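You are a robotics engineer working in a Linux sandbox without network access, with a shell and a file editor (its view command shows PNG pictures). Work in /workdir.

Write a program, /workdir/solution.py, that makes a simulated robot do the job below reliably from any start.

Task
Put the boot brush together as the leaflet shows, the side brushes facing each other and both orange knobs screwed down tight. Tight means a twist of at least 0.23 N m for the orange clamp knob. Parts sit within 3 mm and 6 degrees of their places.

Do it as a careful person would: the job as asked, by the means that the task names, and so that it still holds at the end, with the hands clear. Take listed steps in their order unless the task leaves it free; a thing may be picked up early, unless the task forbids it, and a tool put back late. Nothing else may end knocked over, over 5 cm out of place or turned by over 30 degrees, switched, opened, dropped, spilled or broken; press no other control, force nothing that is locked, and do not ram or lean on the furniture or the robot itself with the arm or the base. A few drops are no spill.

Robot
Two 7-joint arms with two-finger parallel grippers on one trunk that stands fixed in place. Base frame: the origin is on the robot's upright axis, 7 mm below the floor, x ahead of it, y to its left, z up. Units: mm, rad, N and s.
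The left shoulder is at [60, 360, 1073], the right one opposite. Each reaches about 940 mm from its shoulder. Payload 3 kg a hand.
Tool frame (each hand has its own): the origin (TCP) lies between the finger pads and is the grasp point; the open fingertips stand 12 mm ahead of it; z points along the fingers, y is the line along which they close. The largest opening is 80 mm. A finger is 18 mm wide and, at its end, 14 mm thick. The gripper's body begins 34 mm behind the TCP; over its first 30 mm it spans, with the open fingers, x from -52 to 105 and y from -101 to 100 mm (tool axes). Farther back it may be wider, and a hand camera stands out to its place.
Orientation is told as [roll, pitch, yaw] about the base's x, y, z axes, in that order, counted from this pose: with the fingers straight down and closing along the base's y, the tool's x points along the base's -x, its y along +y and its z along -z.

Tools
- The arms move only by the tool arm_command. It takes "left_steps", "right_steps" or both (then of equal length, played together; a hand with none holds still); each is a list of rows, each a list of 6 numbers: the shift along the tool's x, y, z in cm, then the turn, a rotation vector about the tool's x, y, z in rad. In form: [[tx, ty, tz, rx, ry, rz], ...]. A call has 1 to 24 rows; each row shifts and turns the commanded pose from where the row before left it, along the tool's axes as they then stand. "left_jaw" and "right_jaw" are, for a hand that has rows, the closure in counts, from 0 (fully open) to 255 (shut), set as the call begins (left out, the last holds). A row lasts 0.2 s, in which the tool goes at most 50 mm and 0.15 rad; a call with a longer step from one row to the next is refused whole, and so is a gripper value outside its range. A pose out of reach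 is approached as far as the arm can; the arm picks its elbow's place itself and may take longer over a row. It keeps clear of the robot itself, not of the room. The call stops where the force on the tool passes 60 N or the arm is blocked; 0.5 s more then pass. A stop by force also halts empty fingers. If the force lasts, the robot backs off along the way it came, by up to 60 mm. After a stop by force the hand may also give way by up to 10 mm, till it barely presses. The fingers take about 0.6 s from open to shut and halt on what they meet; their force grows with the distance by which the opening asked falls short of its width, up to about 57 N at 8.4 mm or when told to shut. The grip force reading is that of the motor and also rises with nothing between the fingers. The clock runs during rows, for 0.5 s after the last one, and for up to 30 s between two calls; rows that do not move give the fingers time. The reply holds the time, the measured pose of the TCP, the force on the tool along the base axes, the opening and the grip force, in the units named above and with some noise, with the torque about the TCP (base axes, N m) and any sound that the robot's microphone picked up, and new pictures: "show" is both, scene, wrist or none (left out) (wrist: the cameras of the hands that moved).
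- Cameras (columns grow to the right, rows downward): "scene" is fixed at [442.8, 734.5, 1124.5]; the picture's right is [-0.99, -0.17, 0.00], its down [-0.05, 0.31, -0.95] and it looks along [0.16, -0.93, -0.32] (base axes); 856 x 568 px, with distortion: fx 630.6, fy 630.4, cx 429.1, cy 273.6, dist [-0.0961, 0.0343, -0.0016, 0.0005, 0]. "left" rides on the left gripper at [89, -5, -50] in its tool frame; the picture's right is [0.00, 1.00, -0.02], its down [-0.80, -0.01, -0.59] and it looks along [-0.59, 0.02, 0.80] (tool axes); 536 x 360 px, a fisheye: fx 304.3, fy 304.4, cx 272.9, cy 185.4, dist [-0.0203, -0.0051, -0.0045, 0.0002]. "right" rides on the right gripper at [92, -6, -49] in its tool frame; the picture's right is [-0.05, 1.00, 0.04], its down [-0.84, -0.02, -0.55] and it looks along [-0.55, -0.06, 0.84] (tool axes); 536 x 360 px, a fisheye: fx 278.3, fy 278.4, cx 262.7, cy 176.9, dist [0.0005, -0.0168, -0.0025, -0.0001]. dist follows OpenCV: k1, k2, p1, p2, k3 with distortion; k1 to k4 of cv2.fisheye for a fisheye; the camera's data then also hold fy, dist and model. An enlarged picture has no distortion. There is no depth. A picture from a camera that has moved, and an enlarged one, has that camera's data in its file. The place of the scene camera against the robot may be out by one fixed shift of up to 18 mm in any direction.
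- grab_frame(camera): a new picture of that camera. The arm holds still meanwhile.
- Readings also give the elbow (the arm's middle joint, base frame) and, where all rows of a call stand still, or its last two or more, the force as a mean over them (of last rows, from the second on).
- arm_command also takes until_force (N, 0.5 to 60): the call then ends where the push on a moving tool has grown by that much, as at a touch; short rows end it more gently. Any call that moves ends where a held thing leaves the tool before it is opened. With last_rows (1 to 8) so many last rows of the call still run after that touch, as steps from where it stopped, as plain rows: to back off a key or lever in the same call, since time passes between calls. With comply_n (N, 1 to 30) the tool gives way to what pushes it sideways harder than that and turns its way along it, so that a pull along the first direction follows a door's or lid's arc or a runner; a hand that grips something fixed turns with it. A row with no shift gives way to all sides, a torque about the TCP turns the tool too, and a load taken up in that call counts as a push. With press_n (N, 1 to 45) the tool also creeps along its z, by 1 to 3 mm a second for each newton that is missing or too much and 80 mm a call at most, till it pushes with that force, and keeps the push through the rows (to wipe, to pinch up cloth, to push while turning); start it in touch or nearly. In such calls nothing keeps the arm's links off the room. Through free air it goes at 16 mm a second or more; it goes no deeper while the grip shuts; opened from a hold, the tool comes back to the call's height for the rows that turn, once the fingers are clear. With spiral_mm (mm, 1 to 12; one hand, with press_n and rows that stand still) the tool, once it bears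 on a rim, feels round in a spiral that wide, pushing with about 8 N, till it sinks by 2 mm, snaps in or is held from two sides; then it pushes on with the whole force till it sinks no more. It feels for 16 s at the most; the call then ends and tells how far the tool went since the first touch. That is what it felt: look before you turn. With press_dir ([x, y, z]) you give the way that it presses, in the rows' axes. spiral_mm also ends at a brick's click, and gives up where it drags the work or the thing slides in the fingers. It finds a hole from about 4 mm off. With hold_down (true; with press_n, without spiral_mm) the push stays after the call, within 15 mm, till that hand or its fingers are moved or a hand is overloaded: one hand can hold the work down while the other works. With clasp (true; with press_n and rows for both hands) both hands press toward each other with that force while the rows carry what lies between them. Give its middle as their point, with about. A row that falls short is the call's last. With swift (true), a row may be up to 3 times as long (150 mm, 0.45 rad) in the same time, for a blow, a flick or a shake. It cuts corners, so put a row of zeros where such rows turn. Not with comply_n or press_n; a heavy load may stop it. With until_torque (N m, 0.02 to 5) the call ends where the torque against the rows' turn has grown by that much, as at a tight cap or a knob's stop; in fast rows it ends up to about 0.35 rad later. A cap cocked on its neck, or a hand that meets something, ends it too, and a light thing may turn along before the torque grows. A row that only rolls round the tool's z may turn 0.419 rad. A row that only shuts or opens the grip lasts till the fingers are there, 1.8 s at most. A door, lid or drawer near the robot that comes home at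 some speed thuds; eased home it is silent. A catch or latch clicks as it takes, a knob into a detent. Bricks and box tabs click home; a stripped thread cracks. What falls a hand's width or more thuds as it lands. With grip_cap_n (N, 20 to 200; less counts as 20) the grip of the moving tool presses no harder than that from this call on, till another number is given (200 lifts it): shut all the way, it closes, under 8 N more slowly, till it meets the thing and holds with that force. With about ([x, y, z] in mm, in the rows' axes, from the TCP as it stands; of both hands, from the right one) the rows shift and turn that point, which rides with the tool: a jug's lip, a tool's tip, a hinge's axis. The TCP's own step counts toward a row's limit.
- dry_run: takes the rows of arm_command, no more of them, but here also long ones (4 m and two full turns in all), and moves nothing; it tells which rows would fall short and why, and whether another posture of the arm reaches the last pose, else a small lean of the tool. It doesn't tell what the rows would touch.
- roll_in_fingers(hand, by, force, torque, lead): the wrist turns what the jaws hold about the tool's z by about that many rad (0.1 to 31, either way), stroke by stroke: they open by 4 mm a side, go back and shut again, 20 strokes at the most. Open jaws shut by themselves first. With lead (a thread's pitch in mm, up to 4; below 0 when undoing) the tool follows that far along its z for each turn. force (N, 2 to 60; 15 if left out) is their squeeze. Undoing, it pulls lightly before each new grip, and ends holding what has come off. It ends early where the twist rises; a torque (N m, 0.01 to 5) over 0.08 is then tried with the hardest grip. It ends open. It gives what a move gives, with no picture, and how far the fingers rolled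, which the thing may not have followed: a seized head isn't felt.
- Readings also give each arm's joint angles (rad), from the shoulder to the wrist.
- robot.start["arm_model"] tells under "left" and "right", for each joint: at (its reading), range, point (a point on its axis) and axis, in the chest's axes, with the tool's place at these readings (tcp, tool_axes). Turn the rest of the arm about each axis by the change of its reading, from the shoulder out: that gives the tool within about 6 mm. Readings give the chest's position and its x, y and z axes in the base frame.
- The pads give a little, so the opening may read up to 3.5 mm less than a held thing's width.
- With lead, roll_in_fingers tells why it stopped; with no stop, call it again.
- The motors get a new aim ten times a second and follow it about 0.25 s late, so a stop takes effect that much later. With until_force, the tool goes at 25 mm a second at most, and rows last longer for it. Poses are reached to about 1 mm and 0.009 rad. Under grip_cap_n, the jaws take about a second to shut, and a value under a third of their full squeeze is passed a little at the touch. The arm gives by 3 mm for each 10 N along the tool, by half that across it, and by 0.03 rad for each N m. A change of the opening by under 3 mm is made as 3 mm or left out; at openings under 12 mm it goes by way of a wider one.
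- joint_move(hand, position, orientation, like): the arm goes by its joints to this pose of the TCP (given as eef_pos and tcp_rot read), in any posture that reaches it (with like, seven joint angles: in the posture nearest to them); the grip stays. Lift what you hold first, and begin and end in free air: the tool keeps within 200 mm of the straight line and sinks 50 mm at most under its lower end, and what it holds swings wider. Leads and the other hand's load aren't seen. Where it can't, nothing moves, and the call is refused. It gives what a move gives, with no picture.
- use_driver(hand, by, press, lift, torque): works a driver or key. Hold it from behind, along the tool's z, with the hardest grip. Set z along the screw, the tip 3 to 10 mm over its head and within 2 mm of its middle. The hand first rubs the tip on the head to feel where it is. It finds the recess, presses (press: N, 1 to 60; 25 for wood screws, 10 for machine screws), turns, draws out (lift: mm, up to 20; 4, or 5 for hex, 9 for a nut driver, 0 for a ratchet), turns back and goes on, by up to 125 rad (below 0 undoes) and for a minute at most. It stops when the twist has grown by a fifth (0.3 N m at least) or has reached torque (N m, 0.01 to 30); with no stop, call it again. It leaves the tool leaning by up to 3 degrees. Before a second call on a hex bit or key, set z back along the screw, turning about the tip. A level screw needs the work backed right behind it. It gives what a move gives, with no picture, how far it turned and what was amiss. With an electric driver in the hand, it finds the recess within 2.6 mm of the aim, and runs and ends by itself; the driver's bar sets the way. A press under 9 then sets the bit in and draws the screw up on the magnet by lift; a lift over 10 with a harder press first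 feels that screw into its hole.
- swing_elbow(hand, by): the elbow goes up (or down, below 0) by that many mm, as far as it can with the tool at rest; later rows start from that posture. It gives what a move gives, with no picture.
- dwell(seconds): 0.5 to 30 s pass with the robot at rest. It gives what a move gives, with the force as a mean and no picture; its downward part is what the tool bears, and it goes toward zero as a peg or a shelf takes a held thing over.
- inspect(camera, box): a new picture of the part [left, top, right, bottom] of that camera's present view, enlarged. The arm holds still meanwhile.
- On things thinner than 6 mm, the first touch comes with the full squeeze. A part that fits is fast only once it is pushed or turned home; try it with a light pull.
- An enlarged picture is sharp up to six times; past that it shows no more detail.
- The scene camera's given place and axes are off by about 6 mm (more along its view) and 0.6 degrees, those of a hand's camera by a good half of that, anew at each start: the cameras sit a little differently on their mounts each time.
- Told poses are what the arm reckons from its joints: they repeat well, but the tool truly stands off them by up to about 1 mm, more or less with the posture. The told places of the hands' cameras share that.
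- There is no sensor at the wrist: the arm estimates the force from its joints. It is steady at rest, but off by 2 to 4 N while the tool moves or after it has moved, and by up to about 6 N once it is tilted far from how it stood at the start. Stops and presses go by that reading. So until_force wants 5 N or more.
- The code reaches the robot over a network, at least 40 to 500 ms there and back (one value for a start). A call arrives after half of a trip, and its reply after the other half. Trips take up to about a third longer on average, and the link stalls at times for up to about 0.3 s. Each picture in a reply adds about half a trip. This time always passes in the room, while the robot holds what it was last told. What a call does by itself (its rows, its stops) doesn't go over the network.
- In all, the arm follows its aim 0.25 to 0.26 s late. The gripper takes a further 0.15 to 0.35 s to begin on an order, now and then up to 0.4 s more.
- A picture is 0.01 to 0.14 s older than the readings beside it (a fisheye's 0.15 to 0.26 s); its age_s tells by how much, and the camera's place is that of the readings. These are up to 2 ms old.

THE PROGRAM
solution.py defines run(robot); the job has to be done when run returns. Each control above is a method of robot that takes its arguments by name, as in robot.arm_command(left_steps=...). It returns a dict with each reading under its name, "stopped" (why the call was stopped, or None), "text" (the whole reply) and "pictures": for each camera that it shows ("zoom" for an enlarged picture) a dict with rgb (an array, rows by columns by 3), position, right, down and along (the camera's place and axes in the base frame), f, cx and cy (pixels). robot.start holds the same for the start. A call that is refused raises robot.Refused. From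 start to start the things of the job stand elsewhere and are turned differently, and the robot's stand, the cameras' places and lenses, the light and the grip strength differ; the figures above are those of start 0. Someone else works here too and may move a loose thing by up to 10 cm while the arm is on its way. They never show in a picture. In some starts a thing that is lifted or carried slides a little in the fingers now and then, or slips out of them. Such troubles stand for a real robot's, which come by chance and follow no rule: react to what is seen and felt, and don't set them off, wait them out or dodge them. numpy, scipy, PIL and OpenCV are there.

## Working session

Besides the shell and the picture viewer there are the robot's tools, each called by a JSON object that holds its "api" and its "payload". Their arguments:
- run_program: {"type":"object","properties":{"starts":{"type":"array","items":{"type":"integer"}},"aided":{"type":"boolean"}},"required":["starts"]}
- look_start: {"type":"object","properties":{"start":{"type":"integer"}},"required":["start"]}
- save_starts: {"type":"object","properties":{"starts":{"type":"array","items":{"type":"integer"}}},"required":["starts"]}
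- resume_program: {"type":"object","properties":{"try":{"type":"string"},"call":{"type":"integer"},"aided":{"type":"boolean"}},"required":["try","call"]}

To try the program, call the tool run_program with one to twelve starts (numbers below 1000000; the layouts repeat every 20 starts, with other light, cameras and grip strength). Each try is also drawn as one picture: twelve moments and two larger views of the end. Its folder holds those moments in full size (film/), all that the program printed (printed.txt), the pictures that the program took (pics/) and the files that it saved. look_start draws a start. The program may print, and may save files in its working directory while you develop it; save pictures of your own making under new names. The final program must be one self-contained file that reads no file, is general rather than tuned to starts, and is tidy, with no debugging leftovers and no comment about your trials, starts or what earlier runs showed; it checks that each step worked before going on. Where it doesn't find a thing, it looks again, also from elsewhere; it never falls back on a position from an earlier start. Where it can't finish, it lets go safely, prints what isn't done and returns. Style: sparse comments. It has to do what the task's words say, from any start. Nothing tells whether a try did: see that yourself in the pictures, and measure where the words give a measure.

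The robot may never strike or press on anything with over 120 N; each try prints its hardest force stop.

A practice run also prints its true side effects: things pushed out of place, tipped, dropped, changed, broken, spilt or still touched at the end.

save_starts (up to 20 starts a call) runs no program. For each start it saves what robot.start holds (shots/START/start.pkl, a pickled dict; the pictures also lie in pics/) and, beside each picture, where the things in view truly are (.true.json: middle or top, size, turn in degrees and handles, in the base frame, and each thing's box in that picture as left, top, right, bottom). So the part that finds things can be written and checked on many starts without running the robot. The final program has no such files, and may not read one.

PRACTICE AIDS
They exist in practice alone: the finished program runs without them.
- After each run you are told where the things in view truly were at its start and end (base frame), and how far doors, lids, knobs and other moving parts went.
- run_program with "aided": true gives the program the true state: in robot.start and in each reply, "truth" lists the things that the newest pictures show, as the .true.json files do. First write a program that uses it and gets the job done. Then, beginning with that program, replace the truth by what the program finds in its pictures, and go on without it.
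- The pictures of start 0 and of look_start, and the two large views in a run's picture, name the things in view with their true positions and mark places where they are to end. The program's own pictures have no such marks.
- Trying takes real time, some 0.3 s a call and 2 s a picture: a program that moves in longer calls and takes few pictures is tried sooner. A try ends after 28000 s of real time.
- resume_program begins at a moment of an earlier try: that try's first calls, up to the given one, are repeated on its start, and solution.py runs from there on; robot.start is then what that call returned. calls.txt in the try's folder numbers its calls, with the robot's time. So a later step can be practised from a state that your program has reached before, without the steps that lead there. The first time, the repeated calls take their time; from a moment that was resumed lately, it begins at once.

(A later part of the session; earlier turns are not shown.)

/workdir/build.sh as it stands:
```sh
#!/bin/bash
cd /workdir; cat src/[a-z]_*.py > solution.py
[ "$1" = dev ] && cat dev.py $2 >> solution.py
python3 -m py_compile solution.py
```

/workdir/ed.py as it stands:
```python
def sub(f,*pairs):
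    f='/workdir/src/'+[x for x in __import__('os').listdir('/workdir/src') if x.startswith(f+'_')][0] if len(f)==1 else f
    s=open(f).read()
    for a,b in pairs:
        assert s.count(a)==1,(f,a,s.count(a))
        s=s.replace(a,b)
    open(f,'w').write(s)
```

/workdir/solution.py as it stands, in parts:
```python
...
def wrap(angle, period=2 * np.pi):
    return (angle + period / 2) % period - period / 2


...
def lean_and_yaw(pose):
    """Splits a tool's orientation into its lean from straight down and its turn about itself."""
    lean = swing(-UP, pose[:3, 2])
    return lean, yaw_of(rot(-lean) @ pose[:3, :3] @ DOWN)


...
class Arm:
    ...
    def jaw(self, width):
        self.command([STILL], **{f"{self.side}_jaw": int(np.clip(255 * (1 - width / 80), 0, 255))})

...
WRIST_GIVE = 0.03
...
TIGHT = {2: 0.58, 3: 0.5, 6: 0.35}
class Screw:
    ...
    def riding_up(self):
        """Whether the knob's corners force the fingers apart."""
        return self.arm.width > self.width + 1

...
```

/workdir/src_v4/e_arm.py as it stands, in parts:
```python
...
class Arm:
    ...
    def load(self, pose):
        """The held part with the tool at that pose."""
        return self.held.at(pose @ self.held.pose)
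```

{"api": "resume_program", "payload": {"try": "057_start535", "call": 516, "aided": true}}

```text
start 535: the program ran to its end; ended at 1373 s after 225 calls; force stops 0; side effects: none; picture: runs/064_start535/film.png
truly, at the start (base frame, mm): boot brush base middle [768.0, -138.0, 791.0], turned 100.0 degrees; flat tread brush middle [570.0, 12.0, 762.0], turned -87.0 degrees; black riser middle [861.0, 49.0, 764.0], turned 0.0 degrees; dark side brush middle [721.0, 60.0, 758.0], turned -147.0 degrees; flat tread brush middle [565.0, -190.0, 762.0], turned 2.0 degrees; black riser middle [487.0, -309.0, 764.0], turned -96.0 degrees; dark side brush middle [761.0, -355.0, 758.0], turned 150.0 degrees; orange clamp knob middle [623.0, 131.0, 751.0], turned 147.0 degrees; orange clamp knob middle [502.0, -386.0, 751.0], turned -163.0 degrees; silver stud middle [588.0, 205.0, 765.0], turned -129.0 degrees; red heel stud middle [616.0, 239.0, 767.0], turned -129.0 degrees; long stud block middle [630.0, 257.0, 751.0], turned -129.0 degrees; silver stud middle [645.0, 274.0, 765.0], turned -129.0 degrees; silver stud middle [673.0, 309.0, 765.0], turned -129.0 degrees
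truly, at the end (base frame, mm): boot brush base middle [771.0, -137.0, 791.0], turned 99.0 degrees; flat tread brush middle [804.0, -132.0, 774.0], turned 99.0 degrees; black riser middle [785.0, -230.0, 775.0], turned 99.0 degrees; dark side brush middle [783.0, -218.0, 812.0], turned 99.0 degrees; flat tread brush middle [739.0, -142.0, 774.0], turned 99.0 degrees; black riser middle [757.0, -44.0, 775.0], turned -81.0 degrees; dark side brush middle [759.0, -57.0, 812.0], turned -81.0 degrees; orange clamp knob middle [785.0, -230.0, 837.0], turned 63.0 degrees; orange clamp knob middle [757.0, -44.0, 837.0], turned 151.0 degrees; silver stud middle [645.0, 274.0, 765.0], turned -129.0 degrees; silver stud middle [673.0, 309.0, 765.0], turned -129.0 degrees; red heel stud middle [616.0, 239.0, 767.0], turned -129.0 degrees; short stud block middle [674.0, 497.0, 751.0], turned -86.0 degrees; long stud block middle [630.0, 257.0, 751.0], turned -129.0 degrees; silver stud middle [588.0, 205.0, 765.0], turned -129.0 degrees
right [ 783. -229.  837.] [(21, 2.0, 0.0), (36, -40.0, 0.0), (46, -29.0, 0.0), (56, -17.0, -1.0), (66, -6.0, -1.0), (76, 4.0, -1.0), (86, 14.0, -1.0)]
right [754. -47. 837.] [(21, 2.0, 0.0), (36, 320.0, 0.0), (46, 331.0, 1.0), (56, 342.0, 1.0), (66, -6.0, 1.0), (76, 4.0, 1.0), (86, 15.0, 1.0)]
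```

```bash
cd /workdir && python3 gp.py 064; python3 -c "
import cv2,numpy as np
cv2.imwrite('tmp/gauge_063_064.png',np.vstack([cv2.imread('tmp/gauge_063.png'),cv2.imread('tmp/gauge_064.png')]))"; cat cv.py | head -30; awk '{printf "%s:%.1f ",$1,$2-p; p=$2}' runs/057_start535/calls.txt | tail -c 1500
```

```text
064_start535 r [ 783. -229.] first lag 0.05 tw -0.10 | again lag 0.22 tw 0.51 | free lag -0.06 tw -0.07 | F [-1.1 -0.8  0.6]
064_start535 r [754. -47.] first lag 0.21 tw 0.38 | again lag 0.15 tw 0.42 | free lag -0.02 tw 0.13 | F [0.2 3.1 1.5]
import sys,glob,numpy as np,cv2
D=sorted(glob.glob('runs/%s_start*'%sys.argv[1]));W,H=560,250;im=np.full((H*len(D),2*W,3),255,np.uint8)
for r,d in enumerate(D):
    R=[l.split()[2:] for l in open(d+'/log.txt') if 'CURVE' in l]
    for c,p in enumerate(dict.fromkeys(x[0] for x in R)):
        Q=[x for x in R if x[0]==p];A=np.array([x[1:6] for x in Q],float)
        P=lambda x,y:(int(c*W+40+(x+1)*280),int(r*H+170-y*120))
        for y in(-.5,0,.23,.5,1):cv2.line(im,P(-1,y),P(.8,y),(200,200,200));cv2.putText(im,str(y),P(-1.13,y),0,.4,(0,0,0))
        for x in(-1,-.5,0,.5):cv2.line(im,P(x,-.6),P(x,1.3),(200,200,200))
        for k,col,f in((1,(0,0,255),lambda v:v),(2,(255,0,0),lambda v:v),(3,(0,160,0),lambda v:(v-A[0,3])/4-.5),(4,(0,160,200),lambda v:(v-A[0,4])/10+1.1)):
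            cv2.polylines(im,[np.array([P(a[0],f(a[k])) for a in A])],False,col,1,cv2.LINE_AA)
        cv2.putText(im,d[-3:]+' press '+p,P(-.95,1.2),0,.5,(0,0,0))
        print(d[-3:],p,'z',A[0,4],' '.join('%.2f:%s/%s'%(float(x[1]),x[6],x[7]) for x in Q if len(x)>6))
cv2.imwrite('tmp/a.png',im)
1.9 330:4.1 331:1.8 332:1.4 333:1.1 334:1.2 335:3.3 336:1.9 337:5.6 338:1.8 339:1.2 340:1.1 341:3.3 342:1.8 343:4.0 344:1.8 345:1.8 346:1.2 347:1.4 348:3.3 349:1.9 350:2.6 351:2.6 352:3.4 353:3.8 354:2.0 355:1.8 356:1.3 357:1.4 358:3.2 359:1.9 360:3.2 361:1.8 362:1.4 363:1.2 364:1.3 365:2.1 366:1.8 367:1.2 368:1.2 369:1.2 370:1.2 371:1.7 372:2.6 373:3.0 374:2.5 375:4.2 376:1.8 377:1.3 378:1.3 379:3.1 380:1.9 381:2.9 382:2.6 383:1.7 384:1.8 385:2.1 386:1.1 387:1.2 388:2.0 389:1.8 390:1.8 391:1.1 392:1.3 393:1.2 394:1.2 395:1.7 396:2.2 397:1.8 398:1.3 399:0.3 400:3.5 401:0.3 402:2.6 403:3.4 404:4.9 405:0.3 406:1.2 407:1.1 408:3.6 409:2.1 410:1.4 411:2.5 412:4.1 413:1.4 414:0.3 415:1.3 416:1.5 417:2.3 418:1.1 419:1.2 420:1.8 421:1.2 422:5.3 423:1.8 424:1.8 425:1.5 426:1.3 427:3.4 428:1.9 429:5.6 430:1.8 431:1.6 432:1.3 433:3.2 434:1.8 435:4.6 436:1.8 437:1.2 438:1.3 439:2.4 440:1.8 441:1.8 442:1.2 443:1.2 444:1.1 445:1.3 446:1.7 447:4.0 448:1.7 449:1.4 450:1.2 451:3.1 452:1.9 453:4.1 454:1.8 455:1.2 456:1.1 457:3.2 458:1.9 459:4.0 460:1.8 461:1.5 462:1.1 463:3.2 464:1.9 465:4.0 466:1.8 467:1.4 468:1.2 469:3.2 470:2.4 471:5.6 472:1.8 473:1.4 474:1.2 475:1.1 476:3.2 477:1.9 478:3.3 479:2.6 480:4.1 481:2.6 482:2.0 483:1.8 484:1.3 485:1.2 486:3.2 487:1.9 488:3.7 489:2.6 490:2.6 491:3.8 492:2.2 493:1.7 494:1.2 495:1.2 496:1.2 497:3.1 498:1.9 499:1.5 500:1.8 501:2.3 502:1.2 503:1.2 504:1.9 505:1.8 506:1.2 507:1.2 508:1.3 509:1.8 510:1.2 511:1.8 512:1.3 513:0.3 514:3.2 515:0.3 516:4.9 
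```

View /workdir/tmp/gauge_063_064.png

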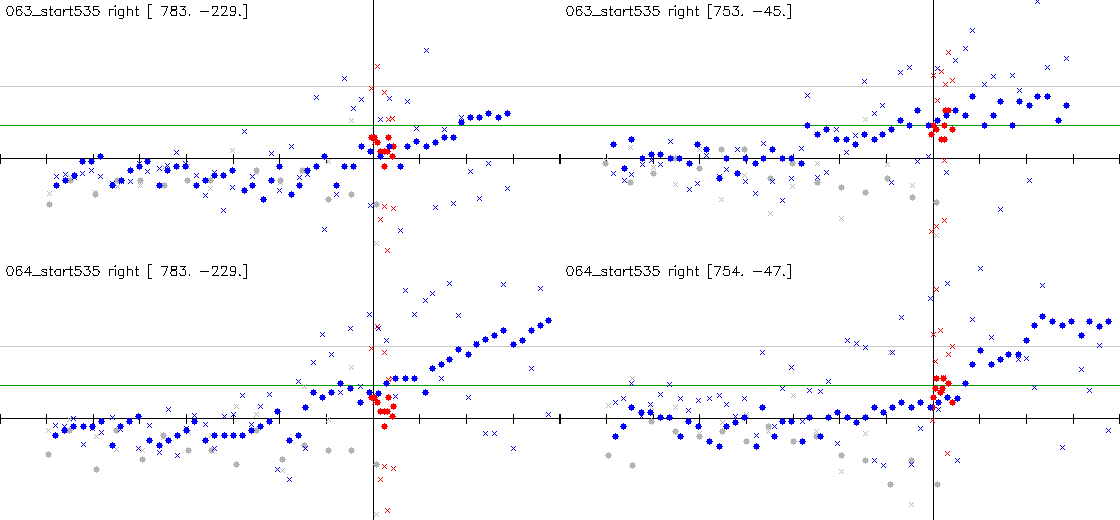

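```bash
cd /workdir
cat > mc.py <<'EOF'
import numpy as np,pickle
for d in ('063','064'):
    for side,c,r,m in pickle.load(open('runs/%s_start535/gauge.pkl'%d,'rb')):
        q=r[(r[:,0]==5)&(r[:,2]>-.15)];lag=(q[:,1]-q[:,2])/.03
        print(d,'slope/noise lag %.2f %.2f  reading %.2f %.2f'%(*[v for y in (lag,q[:,3]) for p in [np.polyfit(q[:,2],y,1)] for v in (p[0],np.std(y-np.polyval(p,q[:,2])))],))
g=np.random.default_rng(0)
def sim(rule,w,N=8000,steps=11):
    out=[]
    for _ in range(N):
        k=g.uniform(.8,1.6);p=g.uniform(0,.15);L=g.uniform(.5,1.5);th=g.uniform(-.2,.35);off=g.normal(.05,.15);spin=0;tight=False;n=0
        for rnd in range(6):
            b=g.normal(0,.14);tw=[]
            for s in range(steps):
                new=min(th+.1,(L-p)/k);spin+=th+.1-new;th=new;T=k*th+p if th>0 else 0;n+=1
                tw.append(w*(T+b+g.normal(0,.13))+(1-w)*(T+off+g.normal(0,.45 if th>0 else .12)))
                tight=any(sum(tw[-c:])/c>l for c,l in rule.items())
                if tight or len(tw)>3 and np.mean(tw[-3:])<.15:break
            if tight:break
            th=min(th+.1,(L-p)/k)
        out.append((k*th,np.degrees(spin),n))
    o=np.array(out)
    print(rule,w,'P<.23 %.4f P<.3 %.4f | twist 1%% %.2f med %.2f 99%% %.2f | spin mean %.1f 95%% %.0f 99%% %.0f | steps %.1f'%((o[:,0]<.23).mean(),(o[:,0]<.3).mean(),*np.percentile(o[:,0],[1,50,99]),o[:,1].mean(),*np.percentile(o[:,1],[95,99]),o[:,2].mean()))
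sim({2:.58,3:.5,6:.35},.6)
for w in (.7,.8):
    for rule in ({2:.58,3:.5,6:.35},{2:.75,4:.55,7:.35},{3:.65,5:.5,8:.33},{2:.85,4:.6,8:.35},{3:.7,5:.55,8:.38}): sim(rule,w)
EOF
python3 mc.py
```

```text
063 slope/noise lag 0.99 0.06  reading 0.17 0.42
063 slope/noise lag 0.48 0.06  reading 0.97 0.37
064 slope/noise lag 1.09 0.06  reading 0.13 0.38
064 slope/noise lag 1.52 0.08  reading 0.78 0.53
{2: 0.58, 3: 0.5, 6: 0.35} 0.6 P<.23 0.0086 P<.3 0.0310 | twist 1% 0.24 med 0.56 99% 0.90 | spin mean 1.5 95% 10 99% 25 | steps 4.2
{2: 0.58, 3: 0.5, 6: 0.35} 0.7 P<.23 0.0047 P<.3 0.0232 | twist 1% 0.26 med 0.56 99% 0.90 | spin mean 1.5 95% 10 99% 25 | steps 4.3
{2: 0.75, 4: 0.55, 7: 0.35} 0.7 P<.23 0.0006 P<.3 0.0024 | twist 1% 0.37 med 0.64 99% 0.99 | spin mean 2.9 95% 18 99% 31 | steps 5.3
{3: 0.65, 5: 0.5, 8: 0.33} 0.7 P<.23 0.0001 P<.3 0.0014 | twist 1% 0.38 med 0.66 99% 1.00 | spin mean 3.3 95% 20 99% 34 | steps 5.4
{2: 0.85, 4: 0.6, 8: 0.35} 0.7 P<.23 0.0000 P<.3 0.0003 | twist 1% 0.39 med 0.68 99% 1.03 | spin mean 3.9 95% 22 99% 35 | steps 5.7
{3: 0.7, 5: 0.55, 8: 0.38} 0.7 P<.23 0.0000 P<.3 0.0004 | twist 1% 0.39 med 0.69 99% 1.05 | spin mean 4.5 95% 24 99% 40 | steps 5.9
{2: 0.58, 3: 0.5, 6: 0.35} 0.8 P<.23 0.0040 P<.3 0.0192 | twist 1% 0.27 med 0.57 99% 0.90 | spin mean 1.6 95% 11 99% 24 | steps 4.4
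{2: 0.75, 4: 0.55, 7: 0.35} 0.8 P<.23 0.0003 P<.3 0.0016 | twist 1% 0.37 med 0.65 99% 0.99 | spin mean 3.1 95% 18 99% 31 | steps 5.3
{3: 0.65, 5: 0.5, 8: 0.33} 0.8 P<.23 0.0000 P<.3 0.0001 | twist 1% 0.39 med 0.67 99% 1.01 | spin mean 3.4 95% 20 99% 33 | steps 5.5
{2: 0.85, 4: 0.6, 8: 0.35} 0.8 P<.23 0.0000 P<.3 0.0006 | twist 1% 0.39 med 0.69 99% 1.04 | spin mean 4.1 95% 22 99% 37 | steps 5.8
{3: 0.7, 5: 0.55, 8: 0.38} 0.8 P<.23 0.0000 P<.3 0.0003 | twist 1% 0.40 med 0.69 99% 1.05 | spin mean 4.8 95% 25 99% 43 | steps 6.0
```

```bash
cd /workdir && for s in 420 416; do awk '/> tighten/{f=1} f{print} /< tighten/{f=0}' runs/055_start$s/log.txt | sed -E 's/ +cmd//; s/\[[-0-9.]+, [-0-9.]+, ([-0-9.]+)\]/\1/g' | cut -c1-110 | head -$([ $s = 420 ] && echo 56 || echo 34); done
```

```text
424|841 > tighten
424|841 regrip left -0.3
425|843 l 5 {'press_n': 1} 848.5 -3.14 F 2.4 Tz 0.19 w 29.4  
426|844 l 1 {'left_jaw': 116} 848.5 -3.14 F 0.2 Tz -0.07 w 43.2  
427|845 l 2  850.5 -3.14 F 0.3 Tz -0.04 w 43.2  
428|846 l 2  848.4 -3.14 F 0.4 Tz 0.05 w 43.2  
429|849 l 10  848.6 0.789 F 0.0 Tz -0.17 w 43.2  
430|851 l 1 {'left_jaw': 255} 848.3 0.787 F 0.3 Tz -0.15 w 29.4  
431|852 l 5 {'press_n': 31.0} 848.2 0.787 F 31.5 Tz -0.15 w 29.4  
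432|854 l 2 {'press_n': 31.0} 848.0 0.705 F 30.5 Tz 0.41 w 29.4  
433|854 l 2 {'press_n': 32.0} 847.8 0.602 F 29.8 Tz 0.53 w 29.4  
434|856 l 2 {'press_n': 33.0} 842.1 0.49 F 22.4 Tz 0.04 w 30.6  
434|856 regrip left -0.4
435|857 l 5 {'press_n': 1} 842.1 0.489 F 0.5 Tz 0.02 w 30.3  
436|858 l 1 {'left_jaw': 116} 842.2 0.489 F 2.6 Tz -0.01 w 43.2  
437|860 l 4  847.2 0.489 F -0.7 Tz 0.03 w 43.5  
438|861 l 2  849.2 0.489 F -0.2 Tz -0.13 w 43.5  
439|862 l 1 {'left_jaw': 255} 849.2 0.491 F 0.2 Tz -0.22 w 30.3  
440|864 l 5 {'press_n': 21.7} 849.1 0.492 F 21.4 Tz 0.08 w 30.3  
441|865 l 2 {'press_n': 24.7} 847.0 0.401 F 20.5 Tz 0.23 w 30.9  
442|866 l 2 {'press_n': 25.7} 846.2 0.302 F 23.3 Tz 0.38 w 31.5  
443|867 l 2 {'press_n': 26.7} 846.2 0.203 F 26.9 Tz 0.32 w 31.5  
444|868 l 2 {'press_n': 27.7} 846.2 0.1 F 27.3 Tz 0.27 w 31.5  
445|869 l 2 {'press_n': 28.7} 846.2 -0.003 F 29.5 Tz 0.2 w 30.9  
446|870 l 2 {'press_n': 29.7} 846.0 -0.113 F 28.5 Tz -0.17 w 30.3  
447|872 l 5 {'press_n': 1} 846.0 -0.113 F 1.7 Tz -0.25 w 30.0  
447|872 < tighten False
448|873 > tighten
448|873 regrip left -0.5
449|875 l 5 {'press_n': 1} 846.2 -0.217 F 1.7 Tz -0.17 w 29.4  
450|876 l 1 {'left_jaw': 116} 846.2 -0.215 F 0.0 Tz -0.03 w 43.2  
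451|877 l 3  849.1 -0.216 F -0.4 Tz -0.14 w 43.2  
452|878 l 2  849.3 0.574 F -0.7 Tz 0.0 w 43.2  
453|880 l 1 {'left_jaw': 255} 849.3 0.573 F -0.6 Tz 0.04 w 29.1  
454|882 l 5 {'press_n': 21.7} 849.3 0.571 F 23.5 Tz 0.13 w 29.1  
455|883 l 2 {'press_n': 21.7} 849.0 0.501 F 21.6 Tz 0.68 w 29.4  
456|884 l 2 {'press_n': 22.7} 848.0 0.393 F 19.1 Tz 0.49 w 30.0  
457|886 l 5 {'press_n': 1} 848.0 0.388 F 0.9 Tz 0.24 w 30.0  
457|886 < tighten True
567|1101 > tighten
567|1101 regrip left -0.6
568|1102 r 5 {'press_n': 1} 848.7 -0.899 F 2.1 Tz -0.11 w 29.4  
569|1103 r 1 {'right_jaw': 116} 849.8 -0.899 F 0.4 Tz -0.13 w 43.2  
570|1104 r 2  850.7 -0.899 F 0.4 Tz -0.14 w 43.2  
571|1106 r 2  848.9 -0.899 F 0.4 Tz -0.05 w 43.2  
572|1108 r 10  849.1 3.034 F 1.6 Tz 0.12 w 43.2  
573|1110 r 1 {'right_jaw': 255} 849.0 3.03 F 3.3 Tz -0.05 w 29.4  
574|1112 r 5 {'press_n': 31.0} 848.9 3.03 F 32.0 Tz 0.12 w 29.4  
575|1113 r 2 {'press_n': 31.0} 845.0 2.946 F 23.7 Tz 0.54 w 30.3  
576|1114 r 2 {'press_n': 32.0} 842.4 2.833 F 26.4 Tz 0.27 w 30.9  
576|1114 regrip left -0.6
577|1115 r 5 {'press_n': 1} 842.2 2.829 F 2.4 Tz 0.1 w 30.6  
578|1117 r 1 {'right_jaw': 116} 842.1 2.829 F 2.4 Tz 0.09 w 43.8  
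579|1118 r 4  851.3 2.829 F 1.7 Tz 0.0 w 43.8  
580|1120 r 2  849.2 2.829 F 1.9 Tz 0.11 w 43.8  
581|1121 r 2  848.9 -2.665 F 0.8 Tz -0.01 w 43.8  
300|652 > tighten
300|652 regrip left -0.6
301|654 l 5 {'press_n': 1} 836.8 0.731 F -0.3 Tz 0.0 w 28.8  
302|656 l 1 {'left_jaw': 117} 836.8 0.733 F -1.4 Tz 0.13 w 42.9  
303|657 l 2  835.8 0.733 F -1.8 Tz 0.15 w 42.9  
304|658 l 2  836.9 0.733 F -1.7 Tz 0.11 w 42.9  
305|660 l 1 {'left_jaw': 255} 836.8 0.733 F -1.9 Tz 0.16 w 28.8  
306|662 l 5 {'press_n': 31.0} 834.1 0.735 F 27.7 Tz 0.27 w 29.1  
307|663 l 2 {'press_n': 31.0} 831.8 0.646 F 26.7 Tz 0.5 w 29.1  
307|663 regrip left -0.6
308|665 l 5 {'press_n': 1} 831.8 0.642 F 2.4 Tz 0.43 w 28.8  
309|667 l 1 {'left_jaw': 117} 831.7 0.642 F -1.8 Tz 0.32 w 42.9  
310|669 l 4  836.8 0.633 F -1.7 Tz 0.05 w 42.9  
311|670 l 1 {'left_jaw': 255} 836.9 0.633 F -1.6 Tz -0.04 w 28.8  
312|672 l 5 {'press_n': 21.7} 836.8 0.633 F 23.4 Tz 0.05 w 28.8  
313|674 l 2 {'press_n': 22.7} 835.4 0.555 F 20.7 Tz 0.67 w 29.1  
314|675 l 2 {'press_n': 23.7} 835.4 0.457 F 23.6 Tz 0.71 w 29.1  
315|677 l 5 {'press_n': 1} 835.4 0.447 F 1.9 Tz 0.62 w 29.1  
315|677 < tighten True
427|921 > tighten
427|921 regrip left -0.5
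428|923 r 5 {'press_n': 1} 836.6 -3.063 F 0.7 Tz 0.02 w 28.8  
429|924 r 1 {'right_jaw': 117} 835.6 -3.063 F 1.1 Tz 0.01 w 42.9  
430|925 r 2  836.7 -3.063 F -0.1 Tz -0.03 w 42.9  
431|926 r 1 {'right_jaw': 255} 836.6 -3.063 F 0.0 Tz -0.02 w 28.8  
432|928 r 5 {'press_n': 31.0} 834.1 -3.061 F 26.1 Tz 0.02 w 29.1  
433|930 r 2 {'press_n': 31.0} 830.8 3.122 F 23.3 Tz 0.21 w 29.1  
433|930 regrip left -0.6
434|931 r 5 {'press_n': 1} 830.8 3.122 F 3.4 Tz 0.11 w 29.1  
435|933 r 1 {'right_jaw': 117} 830.7 3.122 F -2.2 Tz 0.12 w 42.9  
436|934 r 4  836.3 3.122 F -0.9 Tz 0.1 w 42.9  
437|936 r 1 {'right_jaw': 255} 836.2 3.122 F 0.5 Tz 0.14 w 28.8  
438|938 r 5 {'press_n': 21.7} 836.2 3.124 F 21.1 Tz 0.09 w 28.8  
439|940 r 2 {'press_n': 22.7} 835.8 3.032 F 22.7 Tz 0.46 w 28.8  
```

```bash
cd /workdir && python3 - <<'EOF'
from ed import sub
sub('h',
("TIGHT = {2: 0.58, 3: 0.5, 6: 0.35}","TIGHT = {3: 0.65, 5: 0.5, 8: 0.33}"),
("""        self.height, self.lag, self.push = (arm.pose @ self.axis)[2, 3], 0.0, 31.0
""","""        self.height, self.push = (arm.pose @ self.axis)[2, 3], 31.0
        self.aimed_yaw = lean_and_yaw(arm.pose)[1]
"""),
("        self.lag += angle - turned\n","        self.aimed_yaw -= angle\n"),
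('''        """The torque on the knob; how far the wrist lags behind its aim backs the noisy reading."""
        return 0.6 * (self.lag - 0.003) / WRIST_GIVE + 0.4 * self.arm.twist
''','''        """The torque on the knob, mostly from how far the wrist lags behind its aim, as the reading is noisy."""
        lag = wrap(lean_and_yaw(self.arm.pose)[1] - self.aimed_yaw)
        return 0.8 * (lag - 0.003) / WRIST_GIVE + 0.2 * self.arm.twist
'''),
("""        arm.jaw(0)
        self.lag = 0.0
""","""        self.aimed_yaw = lean_and_yaw(arm.pose)[1]
        arm.jaw(0)
"""),
("self.riding_up() and twists[-1] > min(TIGHT.values())","self.riding_up() and max(twists) > min(TIGHT.values())"),
)
EOF
grep -n "lag" src/*.py; ./build.sh && awk 'length>120' solution.py; cp solution.py tmp/solution_v5.py; diff tmp/solution_v4.py solution.py
```

```text
src/h_job.py:32:        """The torque on the knob, mostly from how far the wrist lags behind its aim, as the reading is noisy."""
src/h_job.py:33:        lag = wrap(lean_and_yaw(self.arm.pose)[1] - self.aimed_yaw)
src/h_job.py:34:        return 0.8 * (lag - 0.003) / WRIST_GIVE + 0.2 * self.arm.twist
1466c1466
< TIGHT = {2: 0.58, 3: 0.5, 6: 0.35}
---
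> TIGHT = {3: 0.65, 5: 0.5, 8: 0.33}
1475c1475,1476
<         self.height, self.lag, self.push = (arm.pose @ self.axis)[2, 3], 0.0, 31.0
---
>         self.height, self.push = (arm.pose @ self.axis)[2, 3], 31.0
>         self.aimed_yaw = lean_and_yaw(arm.pose)[1]
1486c1487
<         self.lag += angle - turned
---
>         self.aimed_yaw -= angle
1490,1491c1491,1493
<         """The torque on the knob; how far the wrist lags behind its aim backs the noisy reading."""
<         return 0.6 * (self.lag - 0.003) / WRIST_GIVE + 0.4 * self.arm.twist
---
>         """The torque on the knob, mostly from how far the wrist lags behind its aim, as the reading is noisy."""
>         lag = wrap(lean_and_yaw(self.arm.pose)[1] - self.aimed_yaw)
>         return 0.8 * (lag - 0.003) / WRIST_GIVE + 0.2 * self.arm.twist
1514a1517
>         self.aimed_yaw = lean_and_yaw(arm.pose)[1]
1516d1518
<         self.lag = 0.0
1540c1542
<                      or self.riding_up() and twists[-1] > min(TIGHT.values()))
---
>                      or self.riding_up() and max(twists) > min(TIGHT.values()))
```

```bash
cd /workdir && cmp solution.py tmp/solution_v5.py && echo "clean v5" && ls runs | tail -3
```

```text
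clean v5
062_start520
063_start535
064_start535
```

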